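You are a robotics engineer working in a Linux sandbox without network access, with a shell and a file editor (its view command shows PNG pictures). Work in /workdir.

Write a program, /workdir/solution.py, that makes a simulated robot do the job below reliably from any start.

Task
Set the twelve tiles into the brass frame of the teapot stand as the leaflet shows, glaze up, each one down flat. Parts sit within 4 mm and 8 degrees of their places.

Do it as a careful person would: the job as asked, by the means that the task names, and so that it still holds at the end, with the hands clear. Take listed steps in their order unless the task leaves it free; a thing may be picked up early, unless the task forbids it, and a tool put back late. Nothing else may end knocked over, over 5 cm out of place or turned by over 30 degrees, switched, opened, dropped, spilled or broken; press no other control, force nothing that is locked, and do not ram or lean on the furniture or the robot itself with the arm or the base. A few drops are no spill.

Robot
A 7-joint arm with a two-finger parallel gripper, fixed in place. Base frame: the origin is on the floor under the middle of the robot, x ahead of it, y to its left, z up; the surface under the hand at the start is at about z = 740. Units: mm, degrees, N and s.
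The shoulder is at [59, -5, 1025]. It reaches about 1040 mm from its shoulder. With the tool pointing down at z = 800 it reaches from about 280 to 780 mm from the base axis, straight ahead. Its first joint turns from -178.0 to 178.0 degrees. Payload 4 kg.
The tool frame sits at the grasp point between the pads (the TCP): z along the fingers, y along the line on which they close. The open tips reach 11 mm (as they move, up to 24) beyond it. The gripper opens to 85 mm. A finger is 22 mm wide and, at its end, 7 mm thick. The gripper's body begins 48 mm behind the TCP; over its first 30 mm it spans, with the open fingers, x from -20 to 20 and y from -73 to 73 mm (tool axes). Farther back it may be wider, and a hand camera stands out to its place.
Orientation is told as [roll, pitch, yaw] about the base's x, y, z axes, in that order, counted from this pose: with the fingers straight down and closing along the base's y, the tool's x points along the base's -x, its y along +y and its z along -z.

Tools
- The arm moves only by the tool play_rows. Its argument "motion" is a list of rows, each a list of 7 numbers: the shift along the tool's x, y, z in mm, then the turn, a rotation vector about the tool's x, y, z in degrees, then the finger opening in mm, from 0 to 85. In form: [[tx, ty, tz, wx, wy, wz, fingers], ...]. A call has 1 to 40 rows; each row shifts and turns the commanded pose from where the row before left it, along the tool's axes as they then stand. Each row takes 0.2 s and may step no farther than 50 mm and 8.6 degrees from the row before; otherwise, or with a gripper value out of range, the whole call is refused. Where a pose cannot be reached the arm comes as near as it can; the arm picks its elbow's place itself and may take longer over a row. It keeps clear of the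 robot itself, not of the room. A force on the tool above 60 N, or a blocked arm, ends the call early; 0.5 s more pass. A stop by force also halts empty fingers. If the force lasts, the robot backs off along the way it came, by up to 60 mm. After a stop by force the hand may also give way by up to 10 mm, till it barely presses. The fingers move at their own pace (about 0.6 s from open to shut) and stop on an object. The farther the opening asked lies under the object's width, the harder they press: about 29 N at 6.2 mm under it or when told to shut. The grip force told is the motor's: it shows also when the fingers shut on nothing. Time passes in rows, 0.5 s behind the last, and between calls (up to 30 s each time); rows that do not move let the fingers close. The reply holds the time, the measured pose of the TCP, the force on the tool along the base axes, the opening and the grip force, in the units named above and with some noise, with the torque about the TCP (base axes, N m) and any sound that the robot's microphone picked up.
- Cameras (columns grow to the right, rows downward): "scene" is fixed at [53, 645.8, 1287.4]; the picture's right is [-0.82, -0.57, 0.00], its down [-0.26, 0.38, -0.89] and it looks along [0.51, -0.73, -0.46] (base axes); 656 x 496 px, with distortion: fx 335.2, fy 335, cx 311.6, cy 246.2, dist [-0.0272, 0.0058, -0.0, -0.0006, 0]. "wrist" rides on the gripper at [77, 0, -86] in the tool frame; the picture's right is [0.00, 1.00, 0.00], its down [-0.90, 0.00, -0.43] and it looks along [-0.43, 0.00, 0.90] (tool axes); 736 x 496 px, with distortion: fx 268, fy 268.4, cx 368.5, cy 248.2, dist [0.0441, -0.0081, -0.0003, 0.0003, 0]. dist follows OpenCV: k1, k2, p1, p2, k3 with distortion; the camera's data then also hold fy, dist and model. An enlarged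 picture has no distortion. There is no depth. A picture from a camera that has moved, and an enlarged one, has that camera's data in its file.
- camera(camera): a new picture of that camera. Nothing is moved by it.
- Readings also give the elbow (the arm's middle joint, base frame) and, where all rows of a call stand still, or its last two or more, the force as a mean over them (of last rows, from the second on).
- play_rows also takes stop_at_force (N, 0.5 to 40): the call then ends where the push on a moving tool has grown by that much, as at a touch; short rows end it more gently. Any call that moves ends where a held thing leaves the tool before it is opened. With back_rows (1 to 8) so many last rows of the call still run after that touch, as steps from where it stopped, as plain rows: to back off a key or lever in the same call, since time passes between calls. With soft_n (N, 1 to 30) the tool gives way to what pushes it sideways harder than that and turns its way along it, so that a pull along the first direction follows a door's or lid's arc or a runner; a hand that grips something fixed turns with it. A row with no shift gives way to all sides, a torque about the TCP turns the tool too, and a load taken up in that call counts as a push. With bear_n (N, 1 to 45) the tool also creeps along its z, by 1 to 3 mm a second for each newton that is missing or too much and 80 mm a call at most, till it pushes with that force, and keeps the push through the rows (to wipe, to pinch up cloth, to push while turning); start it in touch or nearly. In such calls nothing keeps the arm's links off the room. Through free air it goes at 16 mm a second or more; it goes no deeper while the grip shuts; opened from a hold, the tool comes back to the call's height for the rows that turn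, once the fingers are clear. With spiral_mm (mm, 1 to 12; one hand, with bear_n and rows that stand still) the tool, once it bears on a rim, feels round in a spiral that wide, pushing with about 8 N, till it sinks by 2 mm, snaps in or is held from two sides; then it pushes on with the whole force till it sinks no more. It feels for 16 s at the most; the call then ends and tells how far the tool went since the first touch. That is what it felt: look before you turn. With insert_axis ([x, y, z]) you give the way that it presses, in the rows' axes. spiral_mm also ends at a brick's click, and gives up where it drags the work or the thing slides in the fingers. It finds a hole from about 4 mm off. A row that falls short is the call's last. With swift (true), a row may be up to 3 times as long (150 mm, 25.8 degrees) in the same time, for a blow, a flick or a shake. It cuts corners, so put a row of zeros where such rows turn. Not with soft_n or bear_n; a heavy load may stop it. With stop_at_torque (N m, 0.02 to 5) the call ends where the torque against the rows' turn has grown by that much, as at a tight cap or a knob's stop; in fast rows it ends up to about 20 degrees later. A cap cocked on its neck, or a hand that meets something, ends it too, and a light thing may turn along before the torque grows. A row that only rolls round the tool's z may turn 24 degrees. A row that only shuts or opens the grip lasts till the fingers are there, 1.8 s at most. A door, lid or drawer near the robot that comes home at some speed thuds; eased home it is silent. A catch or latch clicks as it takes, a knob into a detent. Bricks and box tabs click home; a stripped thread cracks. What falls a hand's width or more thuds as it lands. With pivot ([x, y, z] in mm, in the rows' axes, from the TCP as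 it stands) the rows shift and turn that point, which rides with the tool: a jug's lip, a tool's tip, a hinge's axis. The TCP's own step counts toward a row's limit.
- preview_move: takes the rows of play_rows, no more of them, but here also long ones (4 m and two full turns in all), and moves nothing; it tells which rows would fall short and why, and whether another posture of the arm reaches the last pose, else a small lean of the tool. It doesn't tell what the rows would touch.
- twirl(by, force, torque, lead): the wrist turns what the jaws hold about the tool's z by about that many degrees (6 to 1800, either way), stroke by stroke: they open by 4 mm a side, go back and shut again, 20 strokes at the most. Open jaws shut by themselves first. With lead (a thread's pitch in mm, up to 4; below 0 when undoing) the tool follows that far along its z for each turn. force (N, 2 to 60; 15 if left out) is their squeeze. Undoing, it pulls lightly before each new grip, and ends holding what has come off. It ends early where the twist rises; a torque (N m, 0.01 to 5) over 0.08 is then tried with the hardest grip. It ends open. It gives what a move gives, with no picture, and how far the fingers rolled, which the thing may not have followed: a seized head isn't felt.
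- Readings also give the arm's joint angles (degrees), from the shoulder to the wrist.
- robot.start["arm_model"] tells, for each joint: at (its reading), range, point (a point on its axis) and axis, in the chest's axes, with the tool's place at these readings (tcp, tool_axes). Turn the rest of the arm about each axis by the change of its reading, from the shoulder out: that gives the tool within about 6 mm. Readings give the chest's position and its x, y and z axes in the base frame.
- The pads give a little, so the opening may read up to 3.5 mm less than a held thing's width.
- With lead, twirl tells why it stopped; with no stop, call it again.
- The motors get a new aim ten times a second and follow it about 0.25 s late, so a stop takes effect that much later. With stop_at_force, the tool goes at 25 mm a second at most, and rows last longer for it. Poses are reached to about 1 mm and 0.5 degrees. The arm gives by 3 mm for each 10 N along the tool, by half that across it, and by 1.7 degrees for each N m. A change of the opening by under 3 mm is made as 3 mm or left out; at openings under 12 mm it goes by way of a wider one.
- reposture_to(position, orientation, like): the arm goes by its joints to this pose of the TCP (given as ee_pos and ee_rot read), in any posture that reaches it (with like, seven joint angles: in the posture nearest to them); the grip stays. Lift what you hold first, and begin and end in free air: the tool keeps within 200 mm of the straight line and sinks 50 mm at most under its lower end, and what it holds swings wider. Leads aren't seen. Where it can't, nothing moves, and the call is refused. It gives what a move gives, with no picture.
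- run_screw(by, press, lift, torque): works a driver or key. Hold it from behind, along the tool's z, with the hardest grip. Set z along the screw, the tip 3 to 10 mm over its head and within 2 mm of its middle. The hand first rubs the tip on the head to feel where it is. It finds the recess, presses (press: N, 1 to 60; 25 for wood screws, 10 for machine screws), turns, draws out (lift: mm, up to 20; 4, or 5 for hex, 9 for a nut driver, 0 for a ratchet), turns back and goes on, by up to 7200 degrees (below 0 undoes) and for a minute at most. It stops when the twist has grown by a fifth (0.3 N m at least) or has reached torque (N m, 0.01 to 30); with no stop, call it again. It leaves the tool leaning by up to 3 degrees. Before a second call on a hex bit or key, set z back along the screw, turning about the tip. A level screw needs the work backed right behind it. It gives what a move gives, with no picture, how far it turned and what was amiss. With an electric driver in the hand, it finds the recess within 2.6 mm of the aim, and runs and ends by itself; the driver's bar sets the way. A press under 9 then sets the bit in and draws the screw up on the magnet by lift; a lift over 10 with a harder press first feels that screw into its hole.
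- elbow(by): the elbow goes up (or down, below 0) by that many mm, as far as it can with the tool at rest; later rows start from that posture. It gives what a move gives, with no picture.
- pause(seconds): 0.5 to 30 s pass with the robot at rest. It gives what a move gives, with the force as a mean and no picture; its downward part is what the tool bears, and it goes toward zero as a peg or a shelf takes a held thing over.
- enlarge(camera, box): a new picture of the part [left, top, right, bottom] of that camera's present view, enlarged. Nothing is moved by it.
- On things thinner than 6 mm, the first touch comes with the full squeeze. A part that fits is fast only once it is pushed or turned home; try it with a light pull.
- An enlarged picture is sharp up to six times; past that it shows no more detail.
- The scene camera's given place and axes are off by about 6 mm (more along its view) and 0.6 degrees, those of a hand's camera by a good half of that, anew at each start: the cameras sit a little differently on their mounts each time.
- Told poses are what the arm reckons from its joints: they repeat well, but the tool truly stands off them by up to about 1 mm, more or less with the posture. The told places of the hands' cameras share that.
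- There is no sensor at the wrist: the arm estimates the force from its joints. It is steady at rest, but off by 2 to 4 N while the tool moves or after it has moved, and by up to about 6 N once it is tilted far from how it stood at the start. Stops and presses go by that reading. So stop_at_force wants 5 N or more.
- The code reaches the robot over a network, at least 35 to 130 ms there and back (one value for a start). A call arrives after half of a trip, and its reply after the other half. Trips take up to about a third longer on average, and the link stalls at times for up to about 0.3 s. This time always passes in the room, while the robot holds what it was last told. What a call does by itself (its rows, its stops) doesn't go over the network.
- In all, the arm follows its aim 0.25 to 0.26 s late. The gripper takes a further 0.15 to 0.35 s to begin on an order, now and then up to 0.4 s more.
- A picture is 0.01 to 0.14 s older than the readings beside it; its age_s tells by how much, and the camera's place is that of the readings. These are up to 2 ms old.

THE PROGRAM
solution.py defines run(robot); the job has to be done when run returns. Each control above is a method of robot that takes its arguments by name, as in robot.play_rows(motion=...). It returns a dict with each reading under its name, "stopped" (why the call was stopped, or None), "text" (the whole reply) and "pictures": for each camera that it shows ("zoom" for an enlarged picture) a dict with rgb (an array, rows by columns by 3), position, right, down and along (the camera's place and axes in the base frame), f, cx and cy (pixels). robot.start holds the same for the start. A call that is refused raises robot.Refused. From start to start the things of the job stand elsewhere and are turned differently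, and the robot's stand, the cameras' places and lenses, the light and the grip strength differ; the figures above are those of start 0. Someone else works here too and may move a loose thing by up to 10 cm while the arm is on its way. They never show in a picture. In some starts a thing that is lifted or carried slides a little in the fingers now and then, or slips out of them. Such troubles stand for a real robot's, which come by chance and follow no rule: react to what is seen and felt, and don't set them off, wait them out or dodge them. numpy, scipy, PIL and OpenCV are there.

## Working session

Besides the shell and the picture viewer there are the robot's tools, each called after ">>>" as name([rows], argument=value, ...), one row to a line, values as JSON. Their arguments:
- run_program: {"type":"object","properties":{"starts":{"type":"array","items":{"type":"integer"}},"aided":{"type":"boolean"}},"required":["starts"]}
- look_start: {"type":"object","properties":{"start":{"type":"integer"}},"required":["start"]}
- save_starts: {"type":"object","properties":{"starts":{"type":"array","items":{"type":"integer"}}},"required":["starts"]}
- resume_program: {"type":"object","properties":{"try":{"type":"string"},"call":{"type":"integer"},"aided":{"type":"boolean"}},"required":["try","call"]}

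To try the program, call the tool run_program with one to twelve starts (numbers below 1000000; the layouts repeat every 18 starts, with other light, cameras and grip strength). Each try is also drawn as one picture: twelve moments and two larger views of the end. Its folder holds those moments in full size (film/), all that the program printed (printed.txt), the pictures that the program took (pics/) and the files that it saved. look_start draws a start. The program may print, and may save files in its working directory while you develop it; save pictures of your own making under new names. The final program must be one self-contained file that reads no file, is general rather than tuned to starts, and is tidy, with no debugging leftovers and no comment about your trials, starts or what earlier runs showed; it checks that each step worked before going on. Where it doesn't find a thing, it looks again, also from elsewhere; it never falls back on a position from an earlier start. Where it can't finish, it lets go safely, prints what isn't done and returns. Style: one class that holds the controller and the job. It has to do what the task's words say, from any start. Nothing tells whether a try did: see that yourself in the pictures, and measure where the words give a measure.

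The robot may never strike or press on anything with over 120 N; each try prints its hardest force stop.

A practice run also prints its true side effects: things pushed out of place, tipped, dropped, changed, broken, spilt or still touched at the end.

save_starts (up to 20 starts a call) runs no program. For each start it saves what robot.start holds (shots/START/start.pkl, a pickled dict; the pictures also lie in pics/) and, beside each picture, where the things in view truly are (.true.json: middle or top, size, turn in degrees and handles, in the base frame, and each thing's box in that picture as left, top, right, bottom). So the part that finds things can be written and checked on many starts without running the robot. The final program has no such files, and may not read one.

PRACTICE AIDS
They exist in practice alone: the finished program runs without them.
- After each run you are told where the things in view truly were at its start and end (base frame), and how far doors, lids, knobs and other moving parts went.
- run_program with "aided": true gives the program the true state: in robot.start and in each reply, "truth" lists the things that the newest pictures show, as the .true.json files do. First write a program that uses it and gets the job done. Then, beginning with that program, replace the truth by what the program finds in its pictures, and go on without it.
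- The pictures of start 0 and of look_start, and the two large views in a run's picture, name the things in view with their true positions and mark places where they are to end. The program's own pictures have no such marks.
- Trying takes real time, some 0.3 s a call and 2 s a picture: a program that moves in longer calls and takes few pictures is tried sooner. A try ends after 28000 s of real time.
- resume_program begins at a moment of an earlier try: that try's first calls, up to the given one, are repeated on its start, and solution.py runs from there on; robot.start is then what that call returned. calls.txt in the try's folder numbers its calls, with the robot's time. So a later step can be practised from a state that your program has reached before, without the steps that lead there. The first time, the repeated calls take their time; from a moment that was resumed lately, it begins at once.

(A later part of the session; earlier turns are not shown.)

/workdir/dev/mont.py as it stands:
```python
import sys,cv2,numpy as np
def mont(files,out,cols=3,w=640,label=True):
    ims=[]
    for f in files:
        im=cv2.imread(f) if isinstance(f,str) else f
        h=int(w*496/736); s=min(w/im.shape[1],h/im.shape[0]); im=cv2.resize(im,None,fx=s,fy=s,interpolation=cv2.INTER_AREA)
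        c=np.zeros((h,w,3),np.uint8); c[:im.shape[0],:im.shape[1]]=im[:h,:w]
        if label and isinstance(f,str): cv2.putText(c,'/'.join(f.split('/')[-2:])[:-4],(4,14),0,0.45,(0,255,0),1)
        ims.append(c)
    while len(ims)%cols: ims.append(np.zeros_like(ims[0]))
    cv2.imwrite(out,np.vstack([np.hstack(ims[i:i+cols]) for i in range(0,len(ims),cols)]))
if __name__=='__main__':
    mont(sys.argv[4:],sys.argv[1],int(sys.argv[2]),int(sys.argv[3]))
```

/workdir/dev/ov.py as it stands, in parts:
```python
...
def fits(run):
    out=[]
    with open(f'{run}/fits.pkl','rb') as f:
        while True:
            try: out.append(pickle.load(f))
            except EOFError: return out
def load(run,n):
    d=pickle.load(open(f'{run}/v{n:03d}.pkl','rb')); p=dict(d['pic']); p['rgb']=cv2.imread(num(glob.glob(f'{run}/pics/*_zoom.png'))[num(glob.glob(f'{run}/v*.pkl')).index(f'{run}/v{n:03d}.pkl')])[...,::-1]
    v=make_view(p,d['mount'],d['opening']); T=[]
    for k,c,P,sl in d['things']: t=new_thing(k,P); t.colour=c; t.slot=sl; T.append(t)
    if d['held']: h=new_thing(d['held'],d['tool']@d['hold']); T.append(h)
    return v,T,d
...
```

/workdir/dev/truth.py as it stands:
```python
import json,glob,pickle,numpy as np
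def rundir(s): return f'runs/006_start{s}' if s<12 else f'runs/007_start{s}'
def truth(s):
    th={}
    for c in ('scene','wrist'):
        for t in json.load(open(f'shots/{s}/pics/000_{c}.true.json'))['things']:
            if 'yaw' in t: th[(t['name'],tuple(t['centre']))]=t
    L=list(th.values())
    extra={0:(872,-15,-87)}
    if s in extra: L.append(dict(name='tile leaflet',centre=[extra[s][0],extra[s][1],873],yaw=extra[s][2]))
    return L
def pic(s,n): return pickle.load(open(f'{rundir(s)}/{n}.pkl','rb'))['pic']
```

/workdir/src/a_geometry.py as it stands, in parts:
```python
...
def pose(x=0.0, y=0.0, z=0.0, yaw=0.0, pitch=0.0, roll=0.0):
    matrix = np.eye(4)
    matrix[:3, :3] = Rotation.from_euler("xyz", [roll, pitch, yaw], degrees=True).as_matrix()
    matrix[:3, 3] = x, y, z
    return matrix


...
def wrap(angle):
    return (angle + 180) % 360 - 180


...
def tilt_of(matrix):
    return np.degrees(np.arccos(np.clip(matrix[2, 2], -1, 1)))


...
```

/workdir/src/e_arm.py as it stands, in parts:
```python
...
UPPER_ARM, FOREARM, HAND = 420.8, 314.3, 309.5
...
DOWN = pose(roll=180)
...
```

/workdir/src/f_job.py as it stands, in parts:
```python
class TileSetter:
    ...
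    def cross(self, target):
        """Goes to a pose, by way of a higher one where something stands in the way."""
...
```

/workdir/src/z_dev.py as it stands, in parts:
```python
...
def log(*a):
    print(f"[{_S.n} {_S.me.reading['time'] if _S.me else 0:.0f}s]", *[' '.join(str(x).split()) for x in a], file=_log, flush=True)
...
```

```bash
cd /workdir && cat src/b_vision.py src/c_fit.py src/d_find.py
```

```text
# ------------------------------------------------------------------ vision

def make_view(picture, mount_error, opening):
    """A picture with its camera's corrected pose and the gripper that stands in it."""
    told = np.eye(4)
    axes = np.c_[picture["right"], picture["down"], picture["along"]]
    told[:3, :3], told[:3, 3] = Rotation.from_matrix(axes).as_matrix(), picture["position"]
    hand = Record(shape=hand_shape(opening), pose=told @ inv(CAMERA))
    return Record(image=np.sqrt(np.asarray(picture["rgb"], np.float32)), f=picture["f"],
                  centre=complex(picture["cx"], picture["cy"]), camera=told @ mount_error, hand=hand)


def project(view, points):
    """The pixels of base frame points, as complex numbers column + row * j."""
    seen = apply(inv(view.camera), points)
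    return view.centre + view.f * (seen[..., 0] + 1j * seen[..., 1]) / np.maximum(seen[..., 2], 1)


def in_picture(view, pixels, margin=3):
    rows, columns = view.image.shape[:2]
    return ((pixels.real > margin) & (pixels.real < columns - 1 - margin)
            & (pixels.imag > margin) & (pixels.imag < rows - 1 - margin))


def visible(view, points, things):
    return in_picture(view, project(view, points)) & ~hidden(points, view.camera[:3, 3], [view.hand, *things])


def pixels_per_mm(view, point):
    return view.f / max(apply(inv(view.camera), point[None])[0, 2], 30)


def sample(image, pixels):
    """The image's values at a two-dimensional array of pixels."""
    return cv2.remap(image, pixels.real.astype(np.float32), pixels.imag.astype(np.float32),
                     cv2.INTER_LINEAR, borderMode=cv2.BORDER_REPLICATE)


def edge_field(image, blur):
    """For each pixel the doubled angle of the edge there, as a vector up to 1 long."""
    image = cv2.GaussianBlur(image, (0, 0), blur)
    dx, dy = cv2.Scharr(image, -1, 1, 0, scale=1 / 32), cv2.Scharr(image, -1, 0, 1, scale=1 / 32)
    xx, yy, xy = (dx * dx).sum(2), (dy * dy).sum(2), (dx * dy).sum(2)
    floor = 12 * np.median(xx + yy) + 0.004 / blur ** 2
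    return np.dstack([xx - yy, 2 * xy]) / (xx + yy + floor)[..., None].astype(np.float32)


def candidates(view, kind, centre, half, level, least):
    """Poses at which the outline of a kind matches the view, rectified on a level plane."""
    outline = SHAPES[kind]
    grain = outline.grain
    x, y = (c + np.arange(-int(h / grain), int(h / grain) + 1) * grain for c, h in zip(centre, half))
    pixels = project(view, np.dstack([*np.meshgrid(x, y), np.full((len(y), len(x)), level)]))
    blur = max(0.7, 0.3 * grain * pixels_per_mm(view, np.r_[centre, level]))
    field = sample(cv2.GaussianBlur(edge_field(view.image, blur), (0, 0), blur), pixels)
    across, along = np.gradient(pixels)
    across, along = across / abs(across), along / abs(along)
    field = (field[..., 0] + 1j * field[..., 1]) * np.conj(along) ** 2 * in_picture(view, pixels)
    field = np.conj(field) if (across / along).imag.mean() < 0 else field
    size = [fft.next_fast_len(n + int(outline.radius / grain)) for n in field.shape]
    spectrum = fft.fft2(field.astype(np.complex64), size)
    edges = outline.edges[(outline.edges[:, 9] == 1) | (outline.edges[:, 2] == 0)]
    yaws = np.linspace(0, outline.turn, int(outline.turn * outline.radius / grain / 100) + 1, endpoint=False)
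    scores = []
    for yaw in yaws:
        spin = np.exp(1j * np.radians(yaw))
        at = np.round((edges[:, 0] + 1j * edges[:, 1]) * spin / grain)
        template = np.zeros(size, np.complex64)
        np.add.at(template, (at.imag.astype(int), at.real.astype(int)),
                  -((edges[:, 3] + 1j * edges[:, 4]) * spin) ** 2 / len(edges))
        scores.append(fft.ifft2(spectrum * np.conj(fft.fft2(template))).real[:len(y), :len(x)])
    best, which = np.max(scores, 0), np.argmax(scores, 0)
    peaks = np.argwhere((best == ndimage.maximum_filter(best, 7)) & (best > least))
    peaks = sorted(map(tuple, peaks), key=lambda peak: -best[peak])
    return [(best[i, j], pose(x[j], y[i], level, yaws[which[i, j]])) for i, j in peaks]


def seen_edges(thing, view, others):
    edges = thing.shape.edges
    return edges[visible(view, apply(thing.pose, edges[:, :3]), [thing, *others])]


def edge_match(view, field, scale, places, edges):
    """For each of the poses, how well the edges agree with a field of the scaled picture."""
    at = project(view, apply(places, edges[:, :3]))
    way = project(view, apply(places, edges[:, :3] + edges[:, 3:6])) - at + 1e-9
    found = sample(field, (at + 0.5 + 0.5j) * scale - 0.5 - 0.5j)
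    match = -((found[..., 0] - 1j * found[..., 1]) * (way / abs(way)) ** 2).real
    return (match * in_picture(view, at)) @ edges[:, 9] / edges[:, 9].sum()


def search(thing, view, spread, others=(), count=600):
    """Moves a thing to where its edges match the view best, within about twice the spread."""
    edges = seen_edges(thing, view, others)
    if len(edges) == 0:
        return
    edges = edges[::len(edges) // 150 + 1]
    density = pixels_per_mm(view, thing.pose[:3, 3])
    scale = min(1.0, 3 / density)
    field = edge_field(cv2.resize(view.image, None, fx=scale, fy=scale, interpolation=cv2.INTER_AREA), 0.7)
    chance = np.random.default_rng(0)
    mean, covariance = np.zeros(6), np.diag(spread ** 2)
    for blur in np.geomspace(max(0.4, 0.35 * spread[0]), 0.3 * thing.shape.grain, 7):
        width = max(0.5, blur * density * scale)
        steps = chance.multivariate_normal(mean, covariance, count)
        match = edge_match(view, cv2.GaussianBlur(field, (0, 0), width), scale, thing.pose @ pose_of(steps), edges)
        merit = match * max(1, width / 1.5) - 0.004 * ((steps / spread) ** 2).sum(1)
        best = steps[np.argsort(-merit)[:count // 20]]
        mean, covariance = best.mean(0), 1.3 * np.cov(best.T) + np.diag((0.02 * spread) ** 2)
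    thing.pose = thing.pose @ pose_of(mean)


def measure_edges(thing, view, edges, window):
    """How far each edge lies off in the view, how that changes with the pose, and how clear it is.

    Lengths come in units of the view's accuracy.
    """
    density = pixels_per_mm(view, thing.pose[:3, 3])
    unit = max(0.6, 0.15 * density)
    at = project(view, apply(thing.pose, edges[:, :3]))
    way = project(view, apply(thing.pose, edges[:, :3] + 0.1 * edges[:, 3:6])) - at
    normal = 1j * way / abs(way)
    offsets = np.arange(-10, 10.1, 0.25)
    profile = np.mean([sample(view.image, at[:, None] + normal[:, None] * unit * (offsets + 1j * tap))
                       for tap in range(-3, 4)], 0)
    slope = norm(ndimage.gaussian_filter1d(profile, 3, axis=1, order=1), axis=2) * 4
    slope = ndimage.gaussian_filter1d(slope, 2, axis=1)
    peaks = (slope[:, 1:-1] >= slope[:, :-2]) & (slope[:, 1:-1] > slope[:, 2:])
    rating = peaks * slope[:, 1:-1] * np.exp(-0.5 * (offsets[1:-1] / window) ** 2)
    index = rating.argmax(1) + 1
    before, top, after = (slope[np.arange(len(at)), index + k] for k in (-1, 0, 1))
    off = offsets[index] + 0.125 * (after - before) / np.maximum(2 * top - before - after, 1e-6)
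    floor = 1.5 * np.percentile(slope, 20) + 0.03
    clarity = peaks.any(1) * top ** 2 / (top ** 2 + floor ** 2)
    moved = [*apply(thing.pose @ pose_of(0.01 * np.eye(6)), edges[:, :3]),
             apply(thing.pose, edges[:, :3] + 0.01 * edges[:, 6:9])]
    change = ((project(view, np.array(moved)) - at) / normal).real.T / (0.01 * unit)
    return np.clip(off, -10, 10), change, clarity


def fit(thing, view, doubt, others=()):
    """Fits a thing's pose to the view and returns its score, the share of its edges that is there.

    doubt: how far the pose may be off sideways, in height, in tilt and in yaw.
    """
    prior, spread = thing.pose, np.array(doubt, float)[[0, 0, 1, 2, 2, 3]]
    search(thing, view, spread, others)
    edges = seen_edges(thing, view, others)
    thing.score = 0.0
    if (edges[:, 9] == 1).sum() < 0.15 * (thing.shape.edges[:, 9] == 1).sum():
        return thing.score
    weight = edges[:, 9] ** 2
    stiffness = np.diag(1 / np.r_[spread, 0.1] ** 2)        # the seventh unknown widens the outline
    for window in (4, 2.5, 2):
        off, change, clarity = measure_edges(thing, view, edges, window)
        drift = np.r_[step_of(inv(prior) @ thing.pose), 0]
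        step = np.zeros(7)
        for softness in (window, 2, 1, 1):
            pull = change.T * weight * clarity / (1 + ((off - change @ step) / softness) ** 2)
            step = np.linalg.solve(pull @ change + stiffness, pull @ off - stiffness @ drift)
        thing.pose = thing.pose @ pose_of(step[:6])
    thing.score = np.average(clarity * np.exp(-0.5 * ((off - change @ step) / 1.5) ** 2), weights=weight)
    return thing.score


def solve_mount(cameras, sightings, height):
    """The camera's mount error, from poses of the level frame as seen through told cameras.

    Also returns the frame's pose and the largest distance by which a sighting disagrees.
    """
    def misfits(unknown):
        frame = inv(pose(*unknown[6:8], height, unknown[8]))
        return np.array([step_of(frame @ camera @ pose_of(unknown[:6]) @ inv(camera) @ seen)
                         for camera, seen in zip(cameras, sightings)])

    def residuals(unknown):
        return np.r_[(misfits(unknown) / [0.2, 0.2, 0.2, 0.1, 0.1, 0.1]).ravel(), unknown[:6] / [4, 4, 4, 0.5, 0.5, 0.5]]

    best = optimize.least_squares(residuals, np.r_[np.zeros(6), sightings[0][:2, 3], yaw_of(sightings[0])]).x
    return pose_of(best[:6]), pose(*best[6:8], height, best[8]), norm(misfits(best)[:, :3], axis=1).max()


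def find_leaflet(view, frame):
    """The leaflet, sought all round the frame, which it roughly faces; or None."""
    chance = np.random.default_rng(0)
    bearing, distance, turn = chance.uniform([-180, 190, -45], [180, 480, 45], (60000, 3)).T
    steps = np.zeros((len(bearing), 6))
    steps[:, 0], steps[:, 1] = distance * np.cos(np.radians(bearing)), distance * np.sin(np.radians(bearing))
    steps[:, 5] = bearing + turn - 90
    places = pose(*frame.pose[:3, 3] - [0, 0, FRAME]) @ pose_of(steps)
    field, edges = edge_field(view.image, 3.0), SHAPES["leaflet"].edges[::3]
    match = np.concatenate([edge_match(view, field, 1, part, edges) for part in np.split(places, 12)])
    tried = []
    for place in places[np.argsort(-match)[:200]]:
        if len(tried) < 10 and all(apart(place, other.pose) > 25 for other in tried):
            tried.append(new_thing("leaflet", place))

    def evidence(leaflet):
        fit(leaflet, view, (14, 3, 0.4, 4))
        return (fit(leaflet, view, (4, 3, 0.4, 1)) - 0.6) * len(seen_edges(leaflet, view, []))

    best = max(tried, key=evidence)
    best = max((new_thing("leaflet", best.pose @ pose(x=shift)) for shift in (0, -138, 138)), key=evidence)
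    return best if best.score > 0.72 and len(seen_edges(best, view, [])) > 50 else None


def glaze_colour(tile, view, others):
    """The name of the colour on a tile's top, or None if that is hidden."""
    points = apply(tile.pose, tile.shape.plain)
    points = points[visible(view, points, others)]
    if len(points) < 2:
        return None
    red, green, blue = np.median(sample(view.image, project(view, points)[None])[0], 0) + 1
    tint = complex(np.log(red / green), np.log(blue / green))
    if abs(tint) < 0.09:
        return "white" if tile.kind == "star" else "black"
    return min(HUES, key=lambda name: abs(wrap(HUES[name] - np.angle(tint, deg=True))))


def share_seen(thing, view, others):
    return (seen_edges(thing, view, others)[:, 9] == 1).sum() / (thing.shape.edges[:, 9] == 1).sum()


def refit(tile, view, slack, others=(), trust=1.0):
    """Fits a tile within the slack of its pose; returns whether it kept its height and tilt.

    It does if it scores above the trust with them, or if a free fit finds them much the same.
    """
    expected = tile.pose
    if fit(tile, view, (slack, 0.05, 0.05, 2.5), others) > trust:
        return True
    free, far = new_thing(tile.kind, expected), new_thing(tile.kind, expected)
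    if fit(free, view, (slack, 2.5, 3, 2.5), others) < 0.85:
        fit(far, view, (4, 5, 9, 6), others)
        if fit(far, view, (1, 2, 2, 1.5), others) > free.score + 0.04:
            free = far
    lift = abs(apply(inv(expected) @ free.pose, tile.shape.corners)[:, 2]).max()
    if free.score < tile.score or lift < HEIGHT_ERROR[tile.kind] and free.score < tile.score + 0.15:
        return True
    tile.pose, tile.score = free.pose, free.score
    return False


def joints(place, others):
    """For a star at each of the poses, how wide its joint with each of the others is."""
    widths = []
    for other in others:
        outline = other.shape.solids[-1].outline
        relative = inv(other.pose) @ place
        mine = outline_distance(outline, apply(relative, SHAPES["star"].corners))
        theirs = outline_distance(STAR, apply(inv(relative), np.pad(outline, ((0, 0), (0, 1)))))
        widths.append(np.minimum(mine.min(-1), theirs.min(-1)))
    return np.array(widths)
```

```bash
cd /workdir && cat dev/sum.sh dev/lg.sh dev/ov2.py dev/crop.py; for r in 013_start0 013_start17; do echo == $r; grep -n -B6 "fell short" runs/$r/log.txt | grep -v drift | cut -c1-260; done
```

```text
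#!/bin/sh
# dev/sum.sh RUNPREFIX [pattern]
for d in /workdir/runs/$1*; do echo "== $d"; grep -h "${2:-TOOK\|TROUBLE\|PARKED\|Trace\|Error}" $d/log.txt | cut -c1-${3:-150}; grep CHECK $d/log.txt | tail -1 | cut -c1-260; done
#!/bin/sh
# dev/lg.sh RUN from to
awk -v a=$2 -v b=$3 '{n=substr($1,2)+0; if(n>=a&&n<=b)print}' /workdir/runs/$1*/log.txt | grep -v "${4:-drift}" | sed 's/ q \[.*el [0-9]*//; s/play_rows/P/' | cut -c1-${5:-165}
# python3 dev/ov2.py cols RUN:n[:k] ... overlays of fit k (default last) on that call's picture
from ov import *
ims=[]; cols=int(sys.argv[1])
for a in sys.argv[2:]:
    a=a.split(':'); run=glob.glob(f'runs/{a[0]}')[0]; n=int(a[1]); v,T,d=load(run,n); f=[x for x in fits(run) if x[0]==n]
    if len(a)>2 and a[2]=='x' or not f: th=[]
    else: f=f[int(a[2]) if len(a)>2 else -1]; th=[new_thing(f[2],f[5])]
    im=draw(v,th,1.0); cv2.putText(im,':'.join(a)+(f' {f[6]:.2f}' if th else ''),(8,20),0,.6,(0,255,0),2); ims.append(im)
mont(ims,'my/m1.png',cols,min(736,1950//cols))
# python3 dev/crop.py RUN from to x y z half : crops round a point in all pictures of these calls that show it
from ov import *
ims=[]
for a in sys.argv[1:]:
    r,n0,n1,x,y,z,h=a.split(','); run=glob.glob(f'runs/{r}')[0]; P=np.array([[float(x),float(y),float(z)]]); k=0
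    for f in num(glob.glob(f'{run}/v*.pkl')):
        n=int(f[-7:-4])
        if int(n0)<=n<=int(n1):
            v,T,d=load(run,n); u=project(v,P)
            if in_picture(v,u,15)[0] and pixels_per_mm(v,P[0])>1.2 and k<4:
                R=float(h)*pixels_per_mm(v,P[0]); s=200/R; M=np.array([[s,0,200-s*u[0].real],[0,s,200-s*u[0].imag]])
                im=cv2.warpAffine((v.image**2).astype(np.uint8)[...,::-1],M,(400,400),flags=cv2.INTER_CUBIC); cv2.putText(im,f'{r} {n}',(8,20),0,.6,(0,255,0),2); ims.append(im); k+=1
mont(ims,'my/m1.png',4,400)
== 013_start0
273-[141 221s] play_rows 4  [513.6, 196.5, 780.1] [-0.6, 40.1, 139.1] w 47.1 f [0.1, 0.2, 1.6] q [ 37 50 -15 107 -106 -54 30] el 1298   1.3
275-[142 222s] play_rows 3  [514.3, 196.6, 808.2] [-0.6, 40.1, 139.1] w 85.1 f [0.2, 0.8, 1.1] q [ 36 46 -16 107 -109 -56 34] el 1317   0.9
277-[143 223s] play_rows 26  [458.8, 352.2, 808.9] [-0.4, 13.1, -90.7] w 52.1 f [-0.6, 1.6, -0.5] q [ -1 90 -103 95 -91 -90 176] el 1032   3.8
279:[143 228s] TROUBLE in take the arm fell short of its aim
280:[143 228s] EXP g0 f1 lean 0 depth 8.5 err [ 0.01 -0. -0.07 0. 0. 0.62] FAIL the arm fell short of its aim
--
504-[262 408s] play_rows 4  [529.9, -198.8, 780.3] [0.5, 25.2, 130.2] w 47.1 f [0.6, 0.6, -0.8] q [ 31 69 79 117 88 -50 -140] el 1168   0.9
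506-[263 410s] play_rows 3  [530.1, -198.6, 808.9] [0.5, 25.2, 130.2] w 85.1 f [-1.1, 0.5, -1.6] q [ 32 66 82 117 93 -52 -142] el 1187   0.8
508-[264 411s] play_rows 7  [555.1, -250.2, 807.0] [-1.1, 32.3, 107.5] w 52.4 f [-0.3, 2.0, 0.4] q [ 32 86 97 107 92 -63 -176] el 1046   1.1
510:[264 412s] TROUBLE in take the arm fell short of its aim
511:[264 412s] EXP g0 f1 lean 40 depth 5.5 err [-0.13 0.54 -0.14 3. 0. 0.26] FAIL the arm fell short of its aim
== 013_start17
719-[385 576s] play_rows 4  [541.3, 345.4, 783.9] [-3.0, 25.1, -68.9] w 47.6 f [-0.1, -1.0, -2.6] q [ 37 58 28 75 127 -68 -60] el 1248   1.0
721-[386 577s] play_rows 3  [541.0, 346.3, 812.2] [-2.9, 25.1, -68.9] w 85.0 f [-1.2, -0.4, -1.6] q [ 37 55 28 74 128 -70 -62] el 1263   0.8
723-[387 578s] play_rows 27  [564.2, -170.5, 810.5] [1.8, 13.5, 114.7] w 19.5 f [0.7, 0.5, -0.1] q [ 28 90 108 97 93 -94 -176] el 1021   4.0
725:[387 584s] TROUBLE in take the arm fell short of its aim
726:[387 584s] EXP g1 f0 lean 12 depth 11 err [ 0.34 -0.93 -0.13 -3. 0. 1.07] FAIL the arm fell short of its aim
--
897-[492 756s] play_rows 4  [532.2, -197.9, 783.4] [0.1, 11.8, 138.8] w 48.0 f [-0.6, 0.1, -0.8] q [ -57 61 -64 103 -103 -58 99] el 1234   0.9
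899-[493 757s] play_rows 3  [532.0, -197.9, 811.1] [0.1, 11.8, 138.7] w 85.0 f [0.3, 0.2, -1.1] q [ -58 58 -66 102 -106 -60 102] el 1250   0.8
901-[494 759s] play_rows 26  [525.2, 71.9, 808.0] [0.2, 5.5, -114.6] w 51.9 f [-0.9, -1.4, -0.7] q [ -32 92 -108 102 -91 -102 176] el 1014   2.7
903:[494 762s] TROUBLE in take the arm fell short of its aim
904:[494 762s] EXP g0 f1 lean 0 depth 11 err [-0.14 -0.91 -0.34 0. 0. -0.57] FAIL the arm fell short of its aim
```

```bash
cd /workdir && grep -v drift runs/013_start8/log.txt | cut -c1-240 | head -50; ls runs/013_start8 runs/013_start8/pics
```

```text
[1 0s] play_rows 3  [425.1, 147.4, 1120.5] [0.1, -0.1, 0.0] w 85.0 f [1.7, 1.5, -0.1] q [-17 18 -55 79 14 90 144] el 1427   1.0
[2 1s] reposture_to 0  [400.0, 89.7, 1120.2] [0.0, 25.6, -179.8] w 85.0 f [0.9, 1.5, -0.4] q [ 12 -12 -9 108 8 59 -23] el 1436   6.3
[3 10s] play_rows 3  [400.0, 89.7, 1120.2] [0.1, 25.5, -179.8] w 85.0 f [1.0, 1.5, -0.4] q [ 12 -12 -9 108 8 59 -23] el 1436   1.2
[4 11s] fit find_furniture frame 0.87 (625.92 -17.04 769.22 y2.6 t0.4) d [-2.05 1.03 5.22 -0.16 -0.32 0.7 ] 
[4 11s] fit find_furniture frame 0.71 (615.26 -17.72 768.71 y2.6 t0.2) d [-2.73 0.37 4.71 -0.19 0.01 0.69] 
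[4 11s] fit find_furniture frame 0.87 (625.86 -16.98 769.36 y2.6 t0.3) d [-2.43 -8.91 5.36 -0.17 -0.29 0.69] 
[4 11s] fit find_furniture tray 0.88 (607.17 -246.21 754.55 y90.1 t0.6) d [ 2.79 -2.17 3.55 -0.5 -0.33 0.11] 
[4 11s] fit find_furniture tray 0.83 (605.89 -248.53 751.00 y89.8 t0.0) d [-2.33 1.28 -0. 0. 0.01 -0.35] 
[4 11s] fit find_furniture tray 0.89 (622.11 257.10 745.27 y92.4 t0.2) d [ 2.03 -2.17 -5.73 -0.13 0.17 0.66] 
[4 11s] fit find_furniture tray 0.66 (619.13 255.50 750.98 y92.3 t0.0) d [-1.47 3.04 -0.02 0. 0.01 -0.13] 
[5 11s] play_rows 4  [520.0, 90.0, 1059.5] [-0.2, 25.5, 179.6] w 85.0 f [0.1, 0.7, -0.5] q [ 9 6 -7 103 10 46 -21] el 1443   3.3
[6 16s] fit find_furniture tray 0.94 (608.57 -251.11 752.39 y89.9 t0.4) d [ 0.89 -0.57 1.39 -0.18 0.38 -0.08] 
[6 16s] fit find_furniture tray 0.91 (608.91 -247.71 751.01 y89.9 t0.0) d [ 3.39 -0.33 0.01 -0. 0. -0.07] 
[6 16s] fit find_furniture tray 0.88 (620.42 257.60 744.81 y92.4 t0.1) d [ 2.5 -3.5 -6.19 0.04 -0.04 0.68] 
[6 16s] fit find_furniture tray 0.68 (617.60 255.06 750.99 y92.3 t0.0) d [-2.42 2.93 -0.01 0. 0.01 -0.13] 
[7 16s] play_rows 8  [479.3, -200.4, 1090.4] [-0.1, 25.6, 179.6] w 85.0 f [0.8, 1.6, -0.8] q [-22 6 15 98 -20 57 44] el 1443   3.7
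[8 22s] fit find_furniture tray 0.92 (608.95 -251.61 753.44 y90.0 t0.1) d [ 0.39 2.05 2.44 -0.03 0.07 -0.03] 
[8 22s] fit find_furniture tray 0.88 (609.55 -251.88 751.02 y90.0 t0.0) d [-0.28 -0.61 0.02 -0. 0. 0.03] 
[8 22s] fit find_furniture tray 0.87 (618.17 253.33 751.23 y92.6 t0.4) d [-1.56 1.92 0.23 -0.14 -0.38 -0.91] 
[8 22s] fit find_furniture tray 0.82 (618.27 253.60 751.01 y92.6 t0.0) d [ 0.27 -0.11 0.01 -0. -0.02 0.02] 
[8 22s] fit find_furniture tray 0.70 (654.85 23.44 755.92 y93.5 t0.7) d [-0.49 1.18 4.92 0.66 -0.27 -0.04] 
[9 22s] play_rows 15  [479.2, 351.1, 1088.7] [0.2, 25.4, -179.8] w 85.0 f [0.0, 0.1, -0.9] q [ 37 22 -21 79 31 68 -64] el 1417   3.2
[10 26s] fit find_furniture tray 0.89 (621.26 249.58 745.05 y92.3 t0.1) d [-2.45 -1.19 -5.95 0.09 0.02 0.52] 
[10 26s] fit find_furniture tray 0.83 (617.89 252.64 751.00 y92.4 t0.0) d [ 3.18 3.25 0. -0. 0. 0.09] 
[10 26s] FURNITURE [('frame', '(625.86 -16.98 764.00 y-87.4 t0.0)'), ('leaflet', '(879.32 -0.89 749.78 y-86.0 t0.1)'), ('tray', '(608.91 -247.71 751.01 y89.9 t0.0)'), ('tray', '(617.89 252.64 751.00 y92.4 t0.0)')]
[11 26s] play_rows 13  [602.7, -74.6, 870.2] [-0.1, 20.0, 172.4] w 85.0 f [1.9, 1.2, 0.0] q [-19 33 -16 103 21 26 -18] el 1379   2.6
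[12 30s] fit sight frame 0.91 (626.67 -18.92 765.04 y-87.4 t0.3) d [ 1.97 0.72 1.04 0.24 0.08 -0. ] 
[13 30s] play_rows 4  [603.7, 42.0, 870.4] [0.1, 19.9, -175.8] w 85.0 f [0.8, 0.4, -1.0] q [ -8 33 -17 103 22 27 -20] el 1380   1.2
[14 32s] fit sight frame 0.93 (625.75 -17.61 765.02 y-87.4 t0.3) d [ 0.62 -0.14 1.02 0.2 -0.17 -0. ] 
[15 32s] play_rows 4  [625.8, -18.0, 828.2] [-0.2, 0.1, 178.0] w 85.0 f [-0.1, 1.4, -0.9] q [-12 48 -19 77 16 57 -12] el 1306   1.2
[16 33s] play_rows 3  [626.1, -17.2, 828.4] [0.1, -0.2, 178.4] w 0.0 f [1.4, 2.3, -0.7] q [-12 48 -18 77 16 58 -12] el 1305   1.6
[17 35s] play_rows 3  [625.8, -17.3, 803.5] [0.1, -0.2, 178.4] w 0.0 f [0.4, 0.5, -0.6] q [-11 50 -18 78 17 54 -12] el 1295   1.4
[18 36s] play_rows 11 F [625.9, -17.6, 787.7] [0.1, -0.2, 178.4] w 0.0 f [-0.2, 2.3, 0.5] q [-11 52 -17 78 17 53 -12] el 1287 stopped in row 8: the force on the tool changed by as much as was asked; the commanded pose now lies on the row's 
[19 38s] play_rows 4  [625.3, -17.1, 828.9] [-0.2, 0.3, 178.0] w 85.0 f [0.1, 0.3, -2.5] q [-12 48 -18 77 16 57 -11] el 1308   1.2
[20 40s] play_rows 15  [620.9, -1.6, 872.3] [0.2, 0.0, -71.8] w 85.0 f [0.7, 1.8, -1.0] q [-23 51 -45 75 36 68 83] el 1294   2.5
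[21 43s] fit sight frame 0.63 (623.49 -13.90 762.34 y-87.4 t0.6) d [-3.18 -2.23 -1.66 -0.54 0.33 0.01] 
[21 43s] TROUBLE in calibrate the frame is not where it was
[21 43s] Traceback (most recent call last): File "solution.py", line 1220, in run try: me.run() ~~~~~~^^ File "solution.py", line 1226, in _exp self.find_furniture(); self.calibrate(); self.find_furniture(); self.find_tiles() ~~~~~~~~~~~~~~
runs/013_start8:
calls.txt
film
film.png
fits.pkl
log.txt
pics
printed.txt
solution.py
v004.pkl
v006.pkl
v008.pkl
v010.pkl
v012.pkl
v014.pkl
v021.pkl

runs/013_start8/pics:
000_scene.json
000_scene.png
000_wrist.json
000_wrist.png
005_zoom.json
005_zoom.png
008_zoom.json
008_zoom.png
011_zoom.json
011_zoom.png
013_zoom.json
013_zoom.png
016_zoom.json
016_zoom.png
018_zoom.json
018_zoom.png
027_zoom.json
027_zoom.png
```

```bash
cd /workdir && PYTHONPATH=dev python3 dev/ov2.py 2 013_start8:21 013_start8:14; cat runs/013_start8/printed.txt | tail -20
```

```text
Traceback (most recent call last):
  File "solution.py", line 1220, in run
    try: me.run()
         ~~~~~~^^
  File "solution.py", line 1226, in _exp
    self.find_furniture(); self.calibrate(); self.find_furniture(); self.find_tiles()
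                           ~~~~~~~~~~~~~~^^
  File "solution.py", line 1196, in g
    try: r = f(self, *a, **k)
             ~^^^^^^^^^^^^^^^
  File "solution.py", line 850, in calibrate
    sight(twist, 0, 0)
    ~~~~~^^^^^^^^^^^^^
  File "solution.py", line 833, in sight
    raise RuntimeError("the frame is not where it was")
RuntimeError: the frame is not where it was

calls 21 robot 43s real 51sTraceback (most recent call last):
  File "/workdir/dev/ov2.py", line 2, in <module>
    from ov import *
  File "/workdir/dev/ov.py", line 2, in <module>
    from lib import *
  File "/workdir/dev/lib.py", line 4, in <module>
    from mont import mont
  File "/workdir/dev/mont.py", line 1, in <module>
    import sys,cv2,numpy as np
ModuleNotFoundError: No module named 'cv2'
```

View /workdir/my/m1.png

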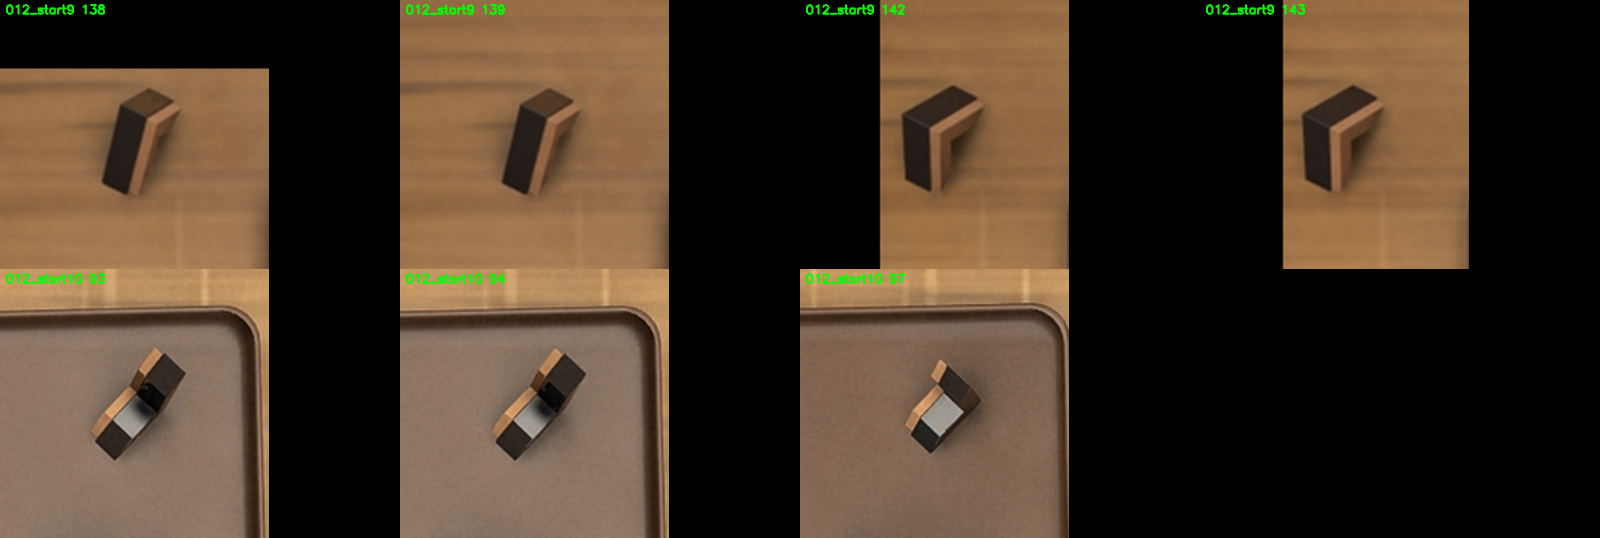

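View /workdir/my/m1.png

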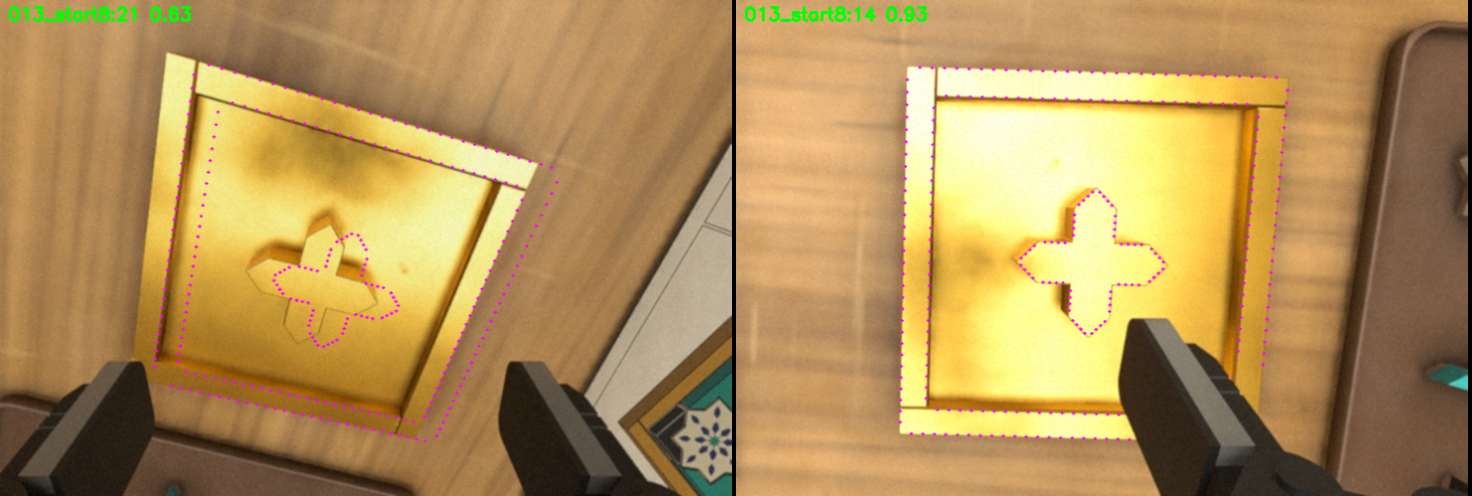

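```bash
cd /workdir && cat > dev/wr.py <<'E'
from lib import *
import re
R=[]
for f in sorted(glob.glob(sys.argv[1]+'/log.txt')):
    for l in open(f):
        m=re.match(r'\[(\d+) \d+s\] (play_rows|elbow|reposture_to) \d+ F? ?\[(.*?)\] \[(.*?)\] w .*? q \[(.*?)\] el (\d+)',l)
        if m:
            p=eval(m[3]); r=eval(m[4]); q=np.array(m[5].split(),int); T=pose(*p,r[2],r[1],r[0])@pose(pitch=180)
            line=T[:3,3]-HAND*T[:3,2]-[60,0,1025]; L=norm(line); ah=(UPPER_ARM**2-FOREARM**2+L*L)/(2*L)
            side=np.cross(line,[0,0,1]); side/=norm(side); up=np.cross(side,line)/L
            el=ah*line/L+np.sqrt(max(UPPER_ARM**2-ah**2,0))*up; fo=(line-el)/FOREARM; n=np.cross(fo,side)
            R.append((f.split('/')[1],int(m[1]),p,tilt_of(T@DOWN),wrap(r[2]+180-np.degrees(np.arctan2(line[1],line[0]))),L,T[:3,2]@n,T[:3,2]@side,q,int(m[6])))
last=None
for r in R:
    q=r[8]
    if (abs(q[4])>80 or q[5]<12 or abs(q[2])>70 or abs(q[6])>168) and (last is None or last[0]!=r[0] or norm(np.subtract(last[2],r[2]))>60):
        print(r[0],r[1],np.round(r[2]),f'lean {r[3]:.0f} tw {r[4]:.0f} L {r[5]:.0f} b {r[6]:.2f} lat {r[7]:.2f}',q,r[9]); last=r
E
python3 dev/wr.py 'runs/01[012]*' | cut -c1-150 | head -70; python3 - <<'E'
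import pickle
s=pickle.load(open('/workdir/shots/0/start.pkl','rb')); print(s['arm_model']['range'])
E
```

```text
011_start2 50 [572. 160. 818.] lean 25 tw -0 L 413 b 0.11 lat -0.00 [ 14  36  -4 113  19   7 -18] 1367
011_start3 56 [593. 157. 818.] lean 25 tw 0 L 429 b 0.13 lat -0.00 [ 11  37  -7 110  27   9 -25] 1360
011_start3 109 [713. -39. 805.] lean 35 tw 4 L 477 b -0.03 lat -0.04 [ -6  46  -1 100  53  -2 -48] 1318
011_start3 205 [590. 152. 801.] lean 10 tw -172 L 610 b 0.92 lat 0.02 [  19   54    5   69   -3   68 -170] 1274
011_start4 51 [614. 102. 818.] lean 25 tw 0 L 438 b 0.16 lat -0.01 [  6  38  -5 108  17   9 -16] 1358
012_start1 76 [616.  96. 818.] lean 25 tw -0 L 438 b 0.15 lat -0.00 [  4  38  -8 108  29  10 -27] 1357
012_start10 52 [593. 154. 819.] lean 25 tw -0 L 429 b 0.14 lat -0.00 [ 11  37  -7 110  26   9 -25] 1361
012_start11 57 [594.  50. 819.] lean 25 tw 0 L 410 b 0.09 lat -0.00 [  1  36  -6 114  28   6 -27] 1368
012_start5 56 [588. 152. 819.] lean 25 tw 0 L 425 b 0.13 lat -0.00 [ 12  36  -5 111  20   8 -18] 1364
012_start6 54 [606. 112. 818.] lean 25 tw 0 L 433 b 0.15 lat -0.01 [  8  37  -5 109  16   9 -15] 1360
012_start8 65 [587. -20. 818.] lean 25 tw -0 L 403 b 0.08 lat 0.00 [ -9  35 -10 115  51   7 -50] 1369
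012_start8 143 [604. 200. 808.] lean 0 tw 171 L 586 b 0.82 lat -0.00 [ -9  72 -74  74  68  81 131] 1161
012_start8 146 [ 401.   90. 1121.] lean 25 tw -23 L 438 b 0.85 lat 0.16 [ -96   17 -134  107   30   65  -44] 1429
012_start8 148 [ 520.   90. 1060.] lean 25 tw -15 L 463 b 0.71 lat 0.11 [-112  -14 -112  102  -16   48    5] 1432
012_start8 150 [ 481. -200. 1090.] lean 25 tw 35 L 491 b 0.79 lat -0.24 [-163  -14 -111   96  -36   65   61] 1431
012_start8 152 [ 480.  350. 1090.] lean 25 tw -51 L 569 b 0.85 lat 0.33 [-104  -24 -135   79   -2   63  -37] 1406
012_start8 154 [ 520.   90. 1061.] lean 26 tw -15 L 462 b 0.71 lat 0.11 [-124   -9 -129  102   -6   46   -3] 1439
012_start8 158 [ 520. -260. 1060.] lean 25 tw 38 L 523 b 0.77 lat -0.27 [-175  -30 -107   89  -54   74   75] 1385
012_start8 162 [ 520.  441. 1059.] lean 25 tw -53 L 632 b 0.87 lat 0.34 [-98 -56 -89  61 -53  82 -16] 1254
012_start8 164 [585. -19. 818.] lean 25 tw 0 L 403 b 0.09 lat -0.00 [-143  -55 -111  114  -90   50   77] 1263
012_start8 166 [ 548. -267.  811.] lean 4 tw -122 L 576 b 0.83 lat 0.07 [-175  -80  -86   76  -77   95  -75] 1090
012_start9 57 [598.  78. 819.] lean 25 tw 0 L 418 b 0.12 lat -0.00 [  3  36  -6 112  26   8 -25] 1365
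[[-175.0, 175.0], [-126.0, 126.0], [-175.0, 175.0], [2.0, 145.0], [-175.0, 175.0], [-117.0, 117.0], [-175.0, 175.0]]
```

```bash
cd /workdir && cat dev/ed.py && cat > dev/sc.py <<'E'
# score distribution per caller
from ov import *
import collections
S=collections.defaultdict(list)
for run in sorted(sum((glob.glob(a) for a in sys.argv[1:]),[])):
    for f in fits(run): S[f[1],f[2]].append(f[6])
for k,v in sorted(S.items()): print(k,len(v),np.round(np.percentile(v,[0,1,5,50]),2))
E
python3 dev/sc.py 'runs/011*' 'runs/012*'
```

```text
import os; os.chdir('/workdir')
def sub(path, old, new):
    s=open(path).read(); assert s.count(old)==1,(path,old,s.count(old)); open(path,'w').write(s.replace(old,new))
def between(path, a, b, new):
    s=open(path).read(); i=s.index(a); j=s.index(b,i) if b else len(s); open(path,'w').write(s[:i]+new+s[j:])
A='src/a_geometry.py'; B='src/b_vision.py'; C='src/c_fit.py'; D='src/d_find.py'; E='src/e_arm.py'; J='src/f_job.py'; Z='src/z_dev.py'
('find_furniture', 'frame') 82 [0.59 0.59 0.64 0.76]
('find_furniture', 'tray') 267 [0.66 0.68 0.73 0.89]
('inspect', 'corner') 335 [0.87 0.91 0.95 0.97]
('inspect', 'edge') 180 [0.9  0.9  0.92 0.96]
('inspect', 'star') 48 [0.86 0.87 0.88 0.96]
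('inspectF', 'corner') 41 [0.95 0.95 0.96 0.98]
('inspectF', 'edge') 34 [0.92 0.92 0.93 0.96]
('inspectF', 'star') 34 [0.83 0.83 0.85 0.96]
('inspectL', 'corner') 41 [0.93 0.94 0.95 0.97]
('inspectL', 'edge') 34 [0.91 0.92 0.92 0.96]
('inspectL', 'star') 32 [0.86 0.86 0.88 0.95]
('see_frame', 'frame') 264 [0.   0.   0.79 0.94]
('see_heldF', 'corner') 95 [0.82 0.84 0.87 0.98]
('see_heldF', 'edge') 68 [0.9  0.92 0.93 0.97]
('see_heldF', 'star') 64 [0.85 0.85 0.88 0.92]
('see_heldL', 'corner') 93 [0.78 0.82 0.87 0.97]
('see_heldL', 'edge') 68 [0.67 0.77 0.9  0.95]
('see_heldL', 'star') 64 [0.63 0.72 0.82 0.91]
('sight', 'frame') 60 [0.88 0.89 0.9  0.97]
('spot_tiles', 'corner') 1279 [0.4  0.47 0.5  0.6 ]
('spot_tiles', 'edge') 215 [0.94 0.95 0.96 0.98]
('spot_tiles', 'star') 279 [0.89 0.9  0.93 0.97]
('takeF', 'corner') 58 [0.87 0.88 0.92 0.98]
('takeF', 'edge') 37 [0.37 0.38 0.4  0.96]
('takeF', 'star') 32 [0.88 0.88 0.89 0.94]
('takeL', 'corner') 58 [0.87 0.88 0.89 0.98]
('takeL', 'edge') 35 [0.35 0.55 0.92 0.95]
('takeL', 'star') 32 [0.84 0.84 0.85 0.94]
```

```bash
cd /workdir && grep -h "fit see_frame" runs/01[12]*/log.txt | awk '$6<0.83' | cut -c1-120 | head -30; grep -c "" /dev/null; for f in runs/01[12]*/log.txt; do awk -v f=$f '/fit see_frame/ && $6<0.75 {print f, $1, $6}' $f; done
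```

```text
[47 94s] fit see_frame frame 0.00 (647.30 100.70 764.41 y92.0 t0.0) d [-0.36 0.16 -0.46 -0. 0.01 0.28] 
[78 152s] fit see_frame frame 0.00 (647.13 100.57 764.50 y92.0 t0.0) d [-0.27 0.13 -0.33 -0. -0. 0.28] 
[110 211s] fit see_frame frame 0.00 (647.21 100.79 764.82 y91.9 t0.0) d [-0.19 0.26 0.35 0. 0.02 0.22] 
[141 268s] fit see_frame frame 0.00 (647.32 100.96 764.94 y91.9 t0.0) d [-0.15 0.05 0.21 -0. -0. 0.22] 
[285 422s] fit see_frame frame 0.81 (601.99 169.12 763.66 y75.9 t0.3) d [ 0.45 -0.38 0.52 0.28 -0.12 -0.04] 
[243 373s] fit see_frame frame 0.77 (624.24 167.13 764.33 y114.1 t0.2) d [-0.16 -0.89 0.21 0.22 -0. 0.03] 
[262 398s] fit see_frame frame 0.80 (624.09 166.97 763.62 y114.0 t0.2) d [-0.14 -0.32 -0.17 0.02 -0.16 -0.09] 
[197 309s] fit see_frame frame 0.81 (645.13 108.05 763.90 y88.3 t0.1) d [-0.5 -0.15 0.29 -0. -0.14 -0.04] 
[219 344s] fit see_frame frame 0.82 (645.37 108.40 763.76 y88.4 t0.3) d [ 0.4 -0.53 0.65 -0.01 -0.25 0.12] 
[127 208s] fit see_frame frame 0.80 (647.31 100.80 764.57 y91.7 t0.2) d [-0.36 -0.36 0.57 0.2 0.06 -0.05] 
[172 272s] fit see_frame frame 0.79 (647.42 100.64 764.88 y91.7 t0.4) d [-0.25 -0.35 0.61 -0.06 -0.37 -0.01] 
[193 304s] fit see_frame frame 0.82 (647.17 100.77 764.91 y91.8 t0.3) d [ 0.02 -0.11 0.81 -0.28 0.01 0.05] 
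[227 355s] fit see_frame frame 0.75 (647.37 100.76 764.59 y91.6 t0.3) d [-0.01 -0.33 0.31 0.23 0.09 -0.09] 
[244 377s] fit see_frame frame 0.75 (647.20 100.88 764.75 y91.6 t0.2) d [ 0.21 0.14 0.3 0.13 -0.1 -0.16] 
[276 426s] fit see_frame frame 0.78 (626.14 53.48 764.78 y73.0 t0.2) d [ 0.05 -0.68 0.51 0.18 -0.1 0. ] 
[259 410s] fit see_frame frame 0.77 (618.17 160.57 764.39 y96.5 t0.2) d [ 0.39 -0.35 0.41 0.2 0.05 -0.05] 
[280 438s] fit see_frame frame 0.78 (618.32 160.06 764.34 y96.5 t0.1) d [-0.14 -0.66 -0.02 0.11 -0.03 -0.06] 
[146 237s] fit see_frame frame 0.81 (637.76 119.53 764.24 y89.9 t0.3) d [ 0.19 -0.58 0.31 0.2 0.17 0.08] 
[252 393s] fit see_frame frame 0.77 (637.82 119.18 763.92 y89.8 t0.2) d [-0.34 -0.6 -0.05 0.17 -0.02 -0.04] 
[271 418s] fit see_frame frame 0.76 (637.83 119.39 764.36 y89.8 t0.1) d [ 0.08 -0.36 0.14 -0.02 -0.09 -0.05] 
[260 399s] fit see_frame frame 0.80 (671.75 183.67 764.60 y81.7 t0.2) d [ 0.44 -0.82 0.69 0.15 -0.07 0.13] 
[112 186s] fit see_frame frame 0.77 (618.62 -21.10 764.27 y-87.3 t0.0) d [0.2 0.52 0.49 0.01 0. 0.02] 
[133 220s] fit see_frame frame 0.80 (618.78 -21.16 764.45 y-87.3 t0.2) d [ 0.12 0.83 0.73 -0.2 0.07 0. ] 
0
runs/011_start1/log.txt [47 0.00
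runs/011_start1/log.txt [78 0.00
runs/011_start1/log.txt [110 0.00
runs/011_start1/log.txt [141 0.00
```

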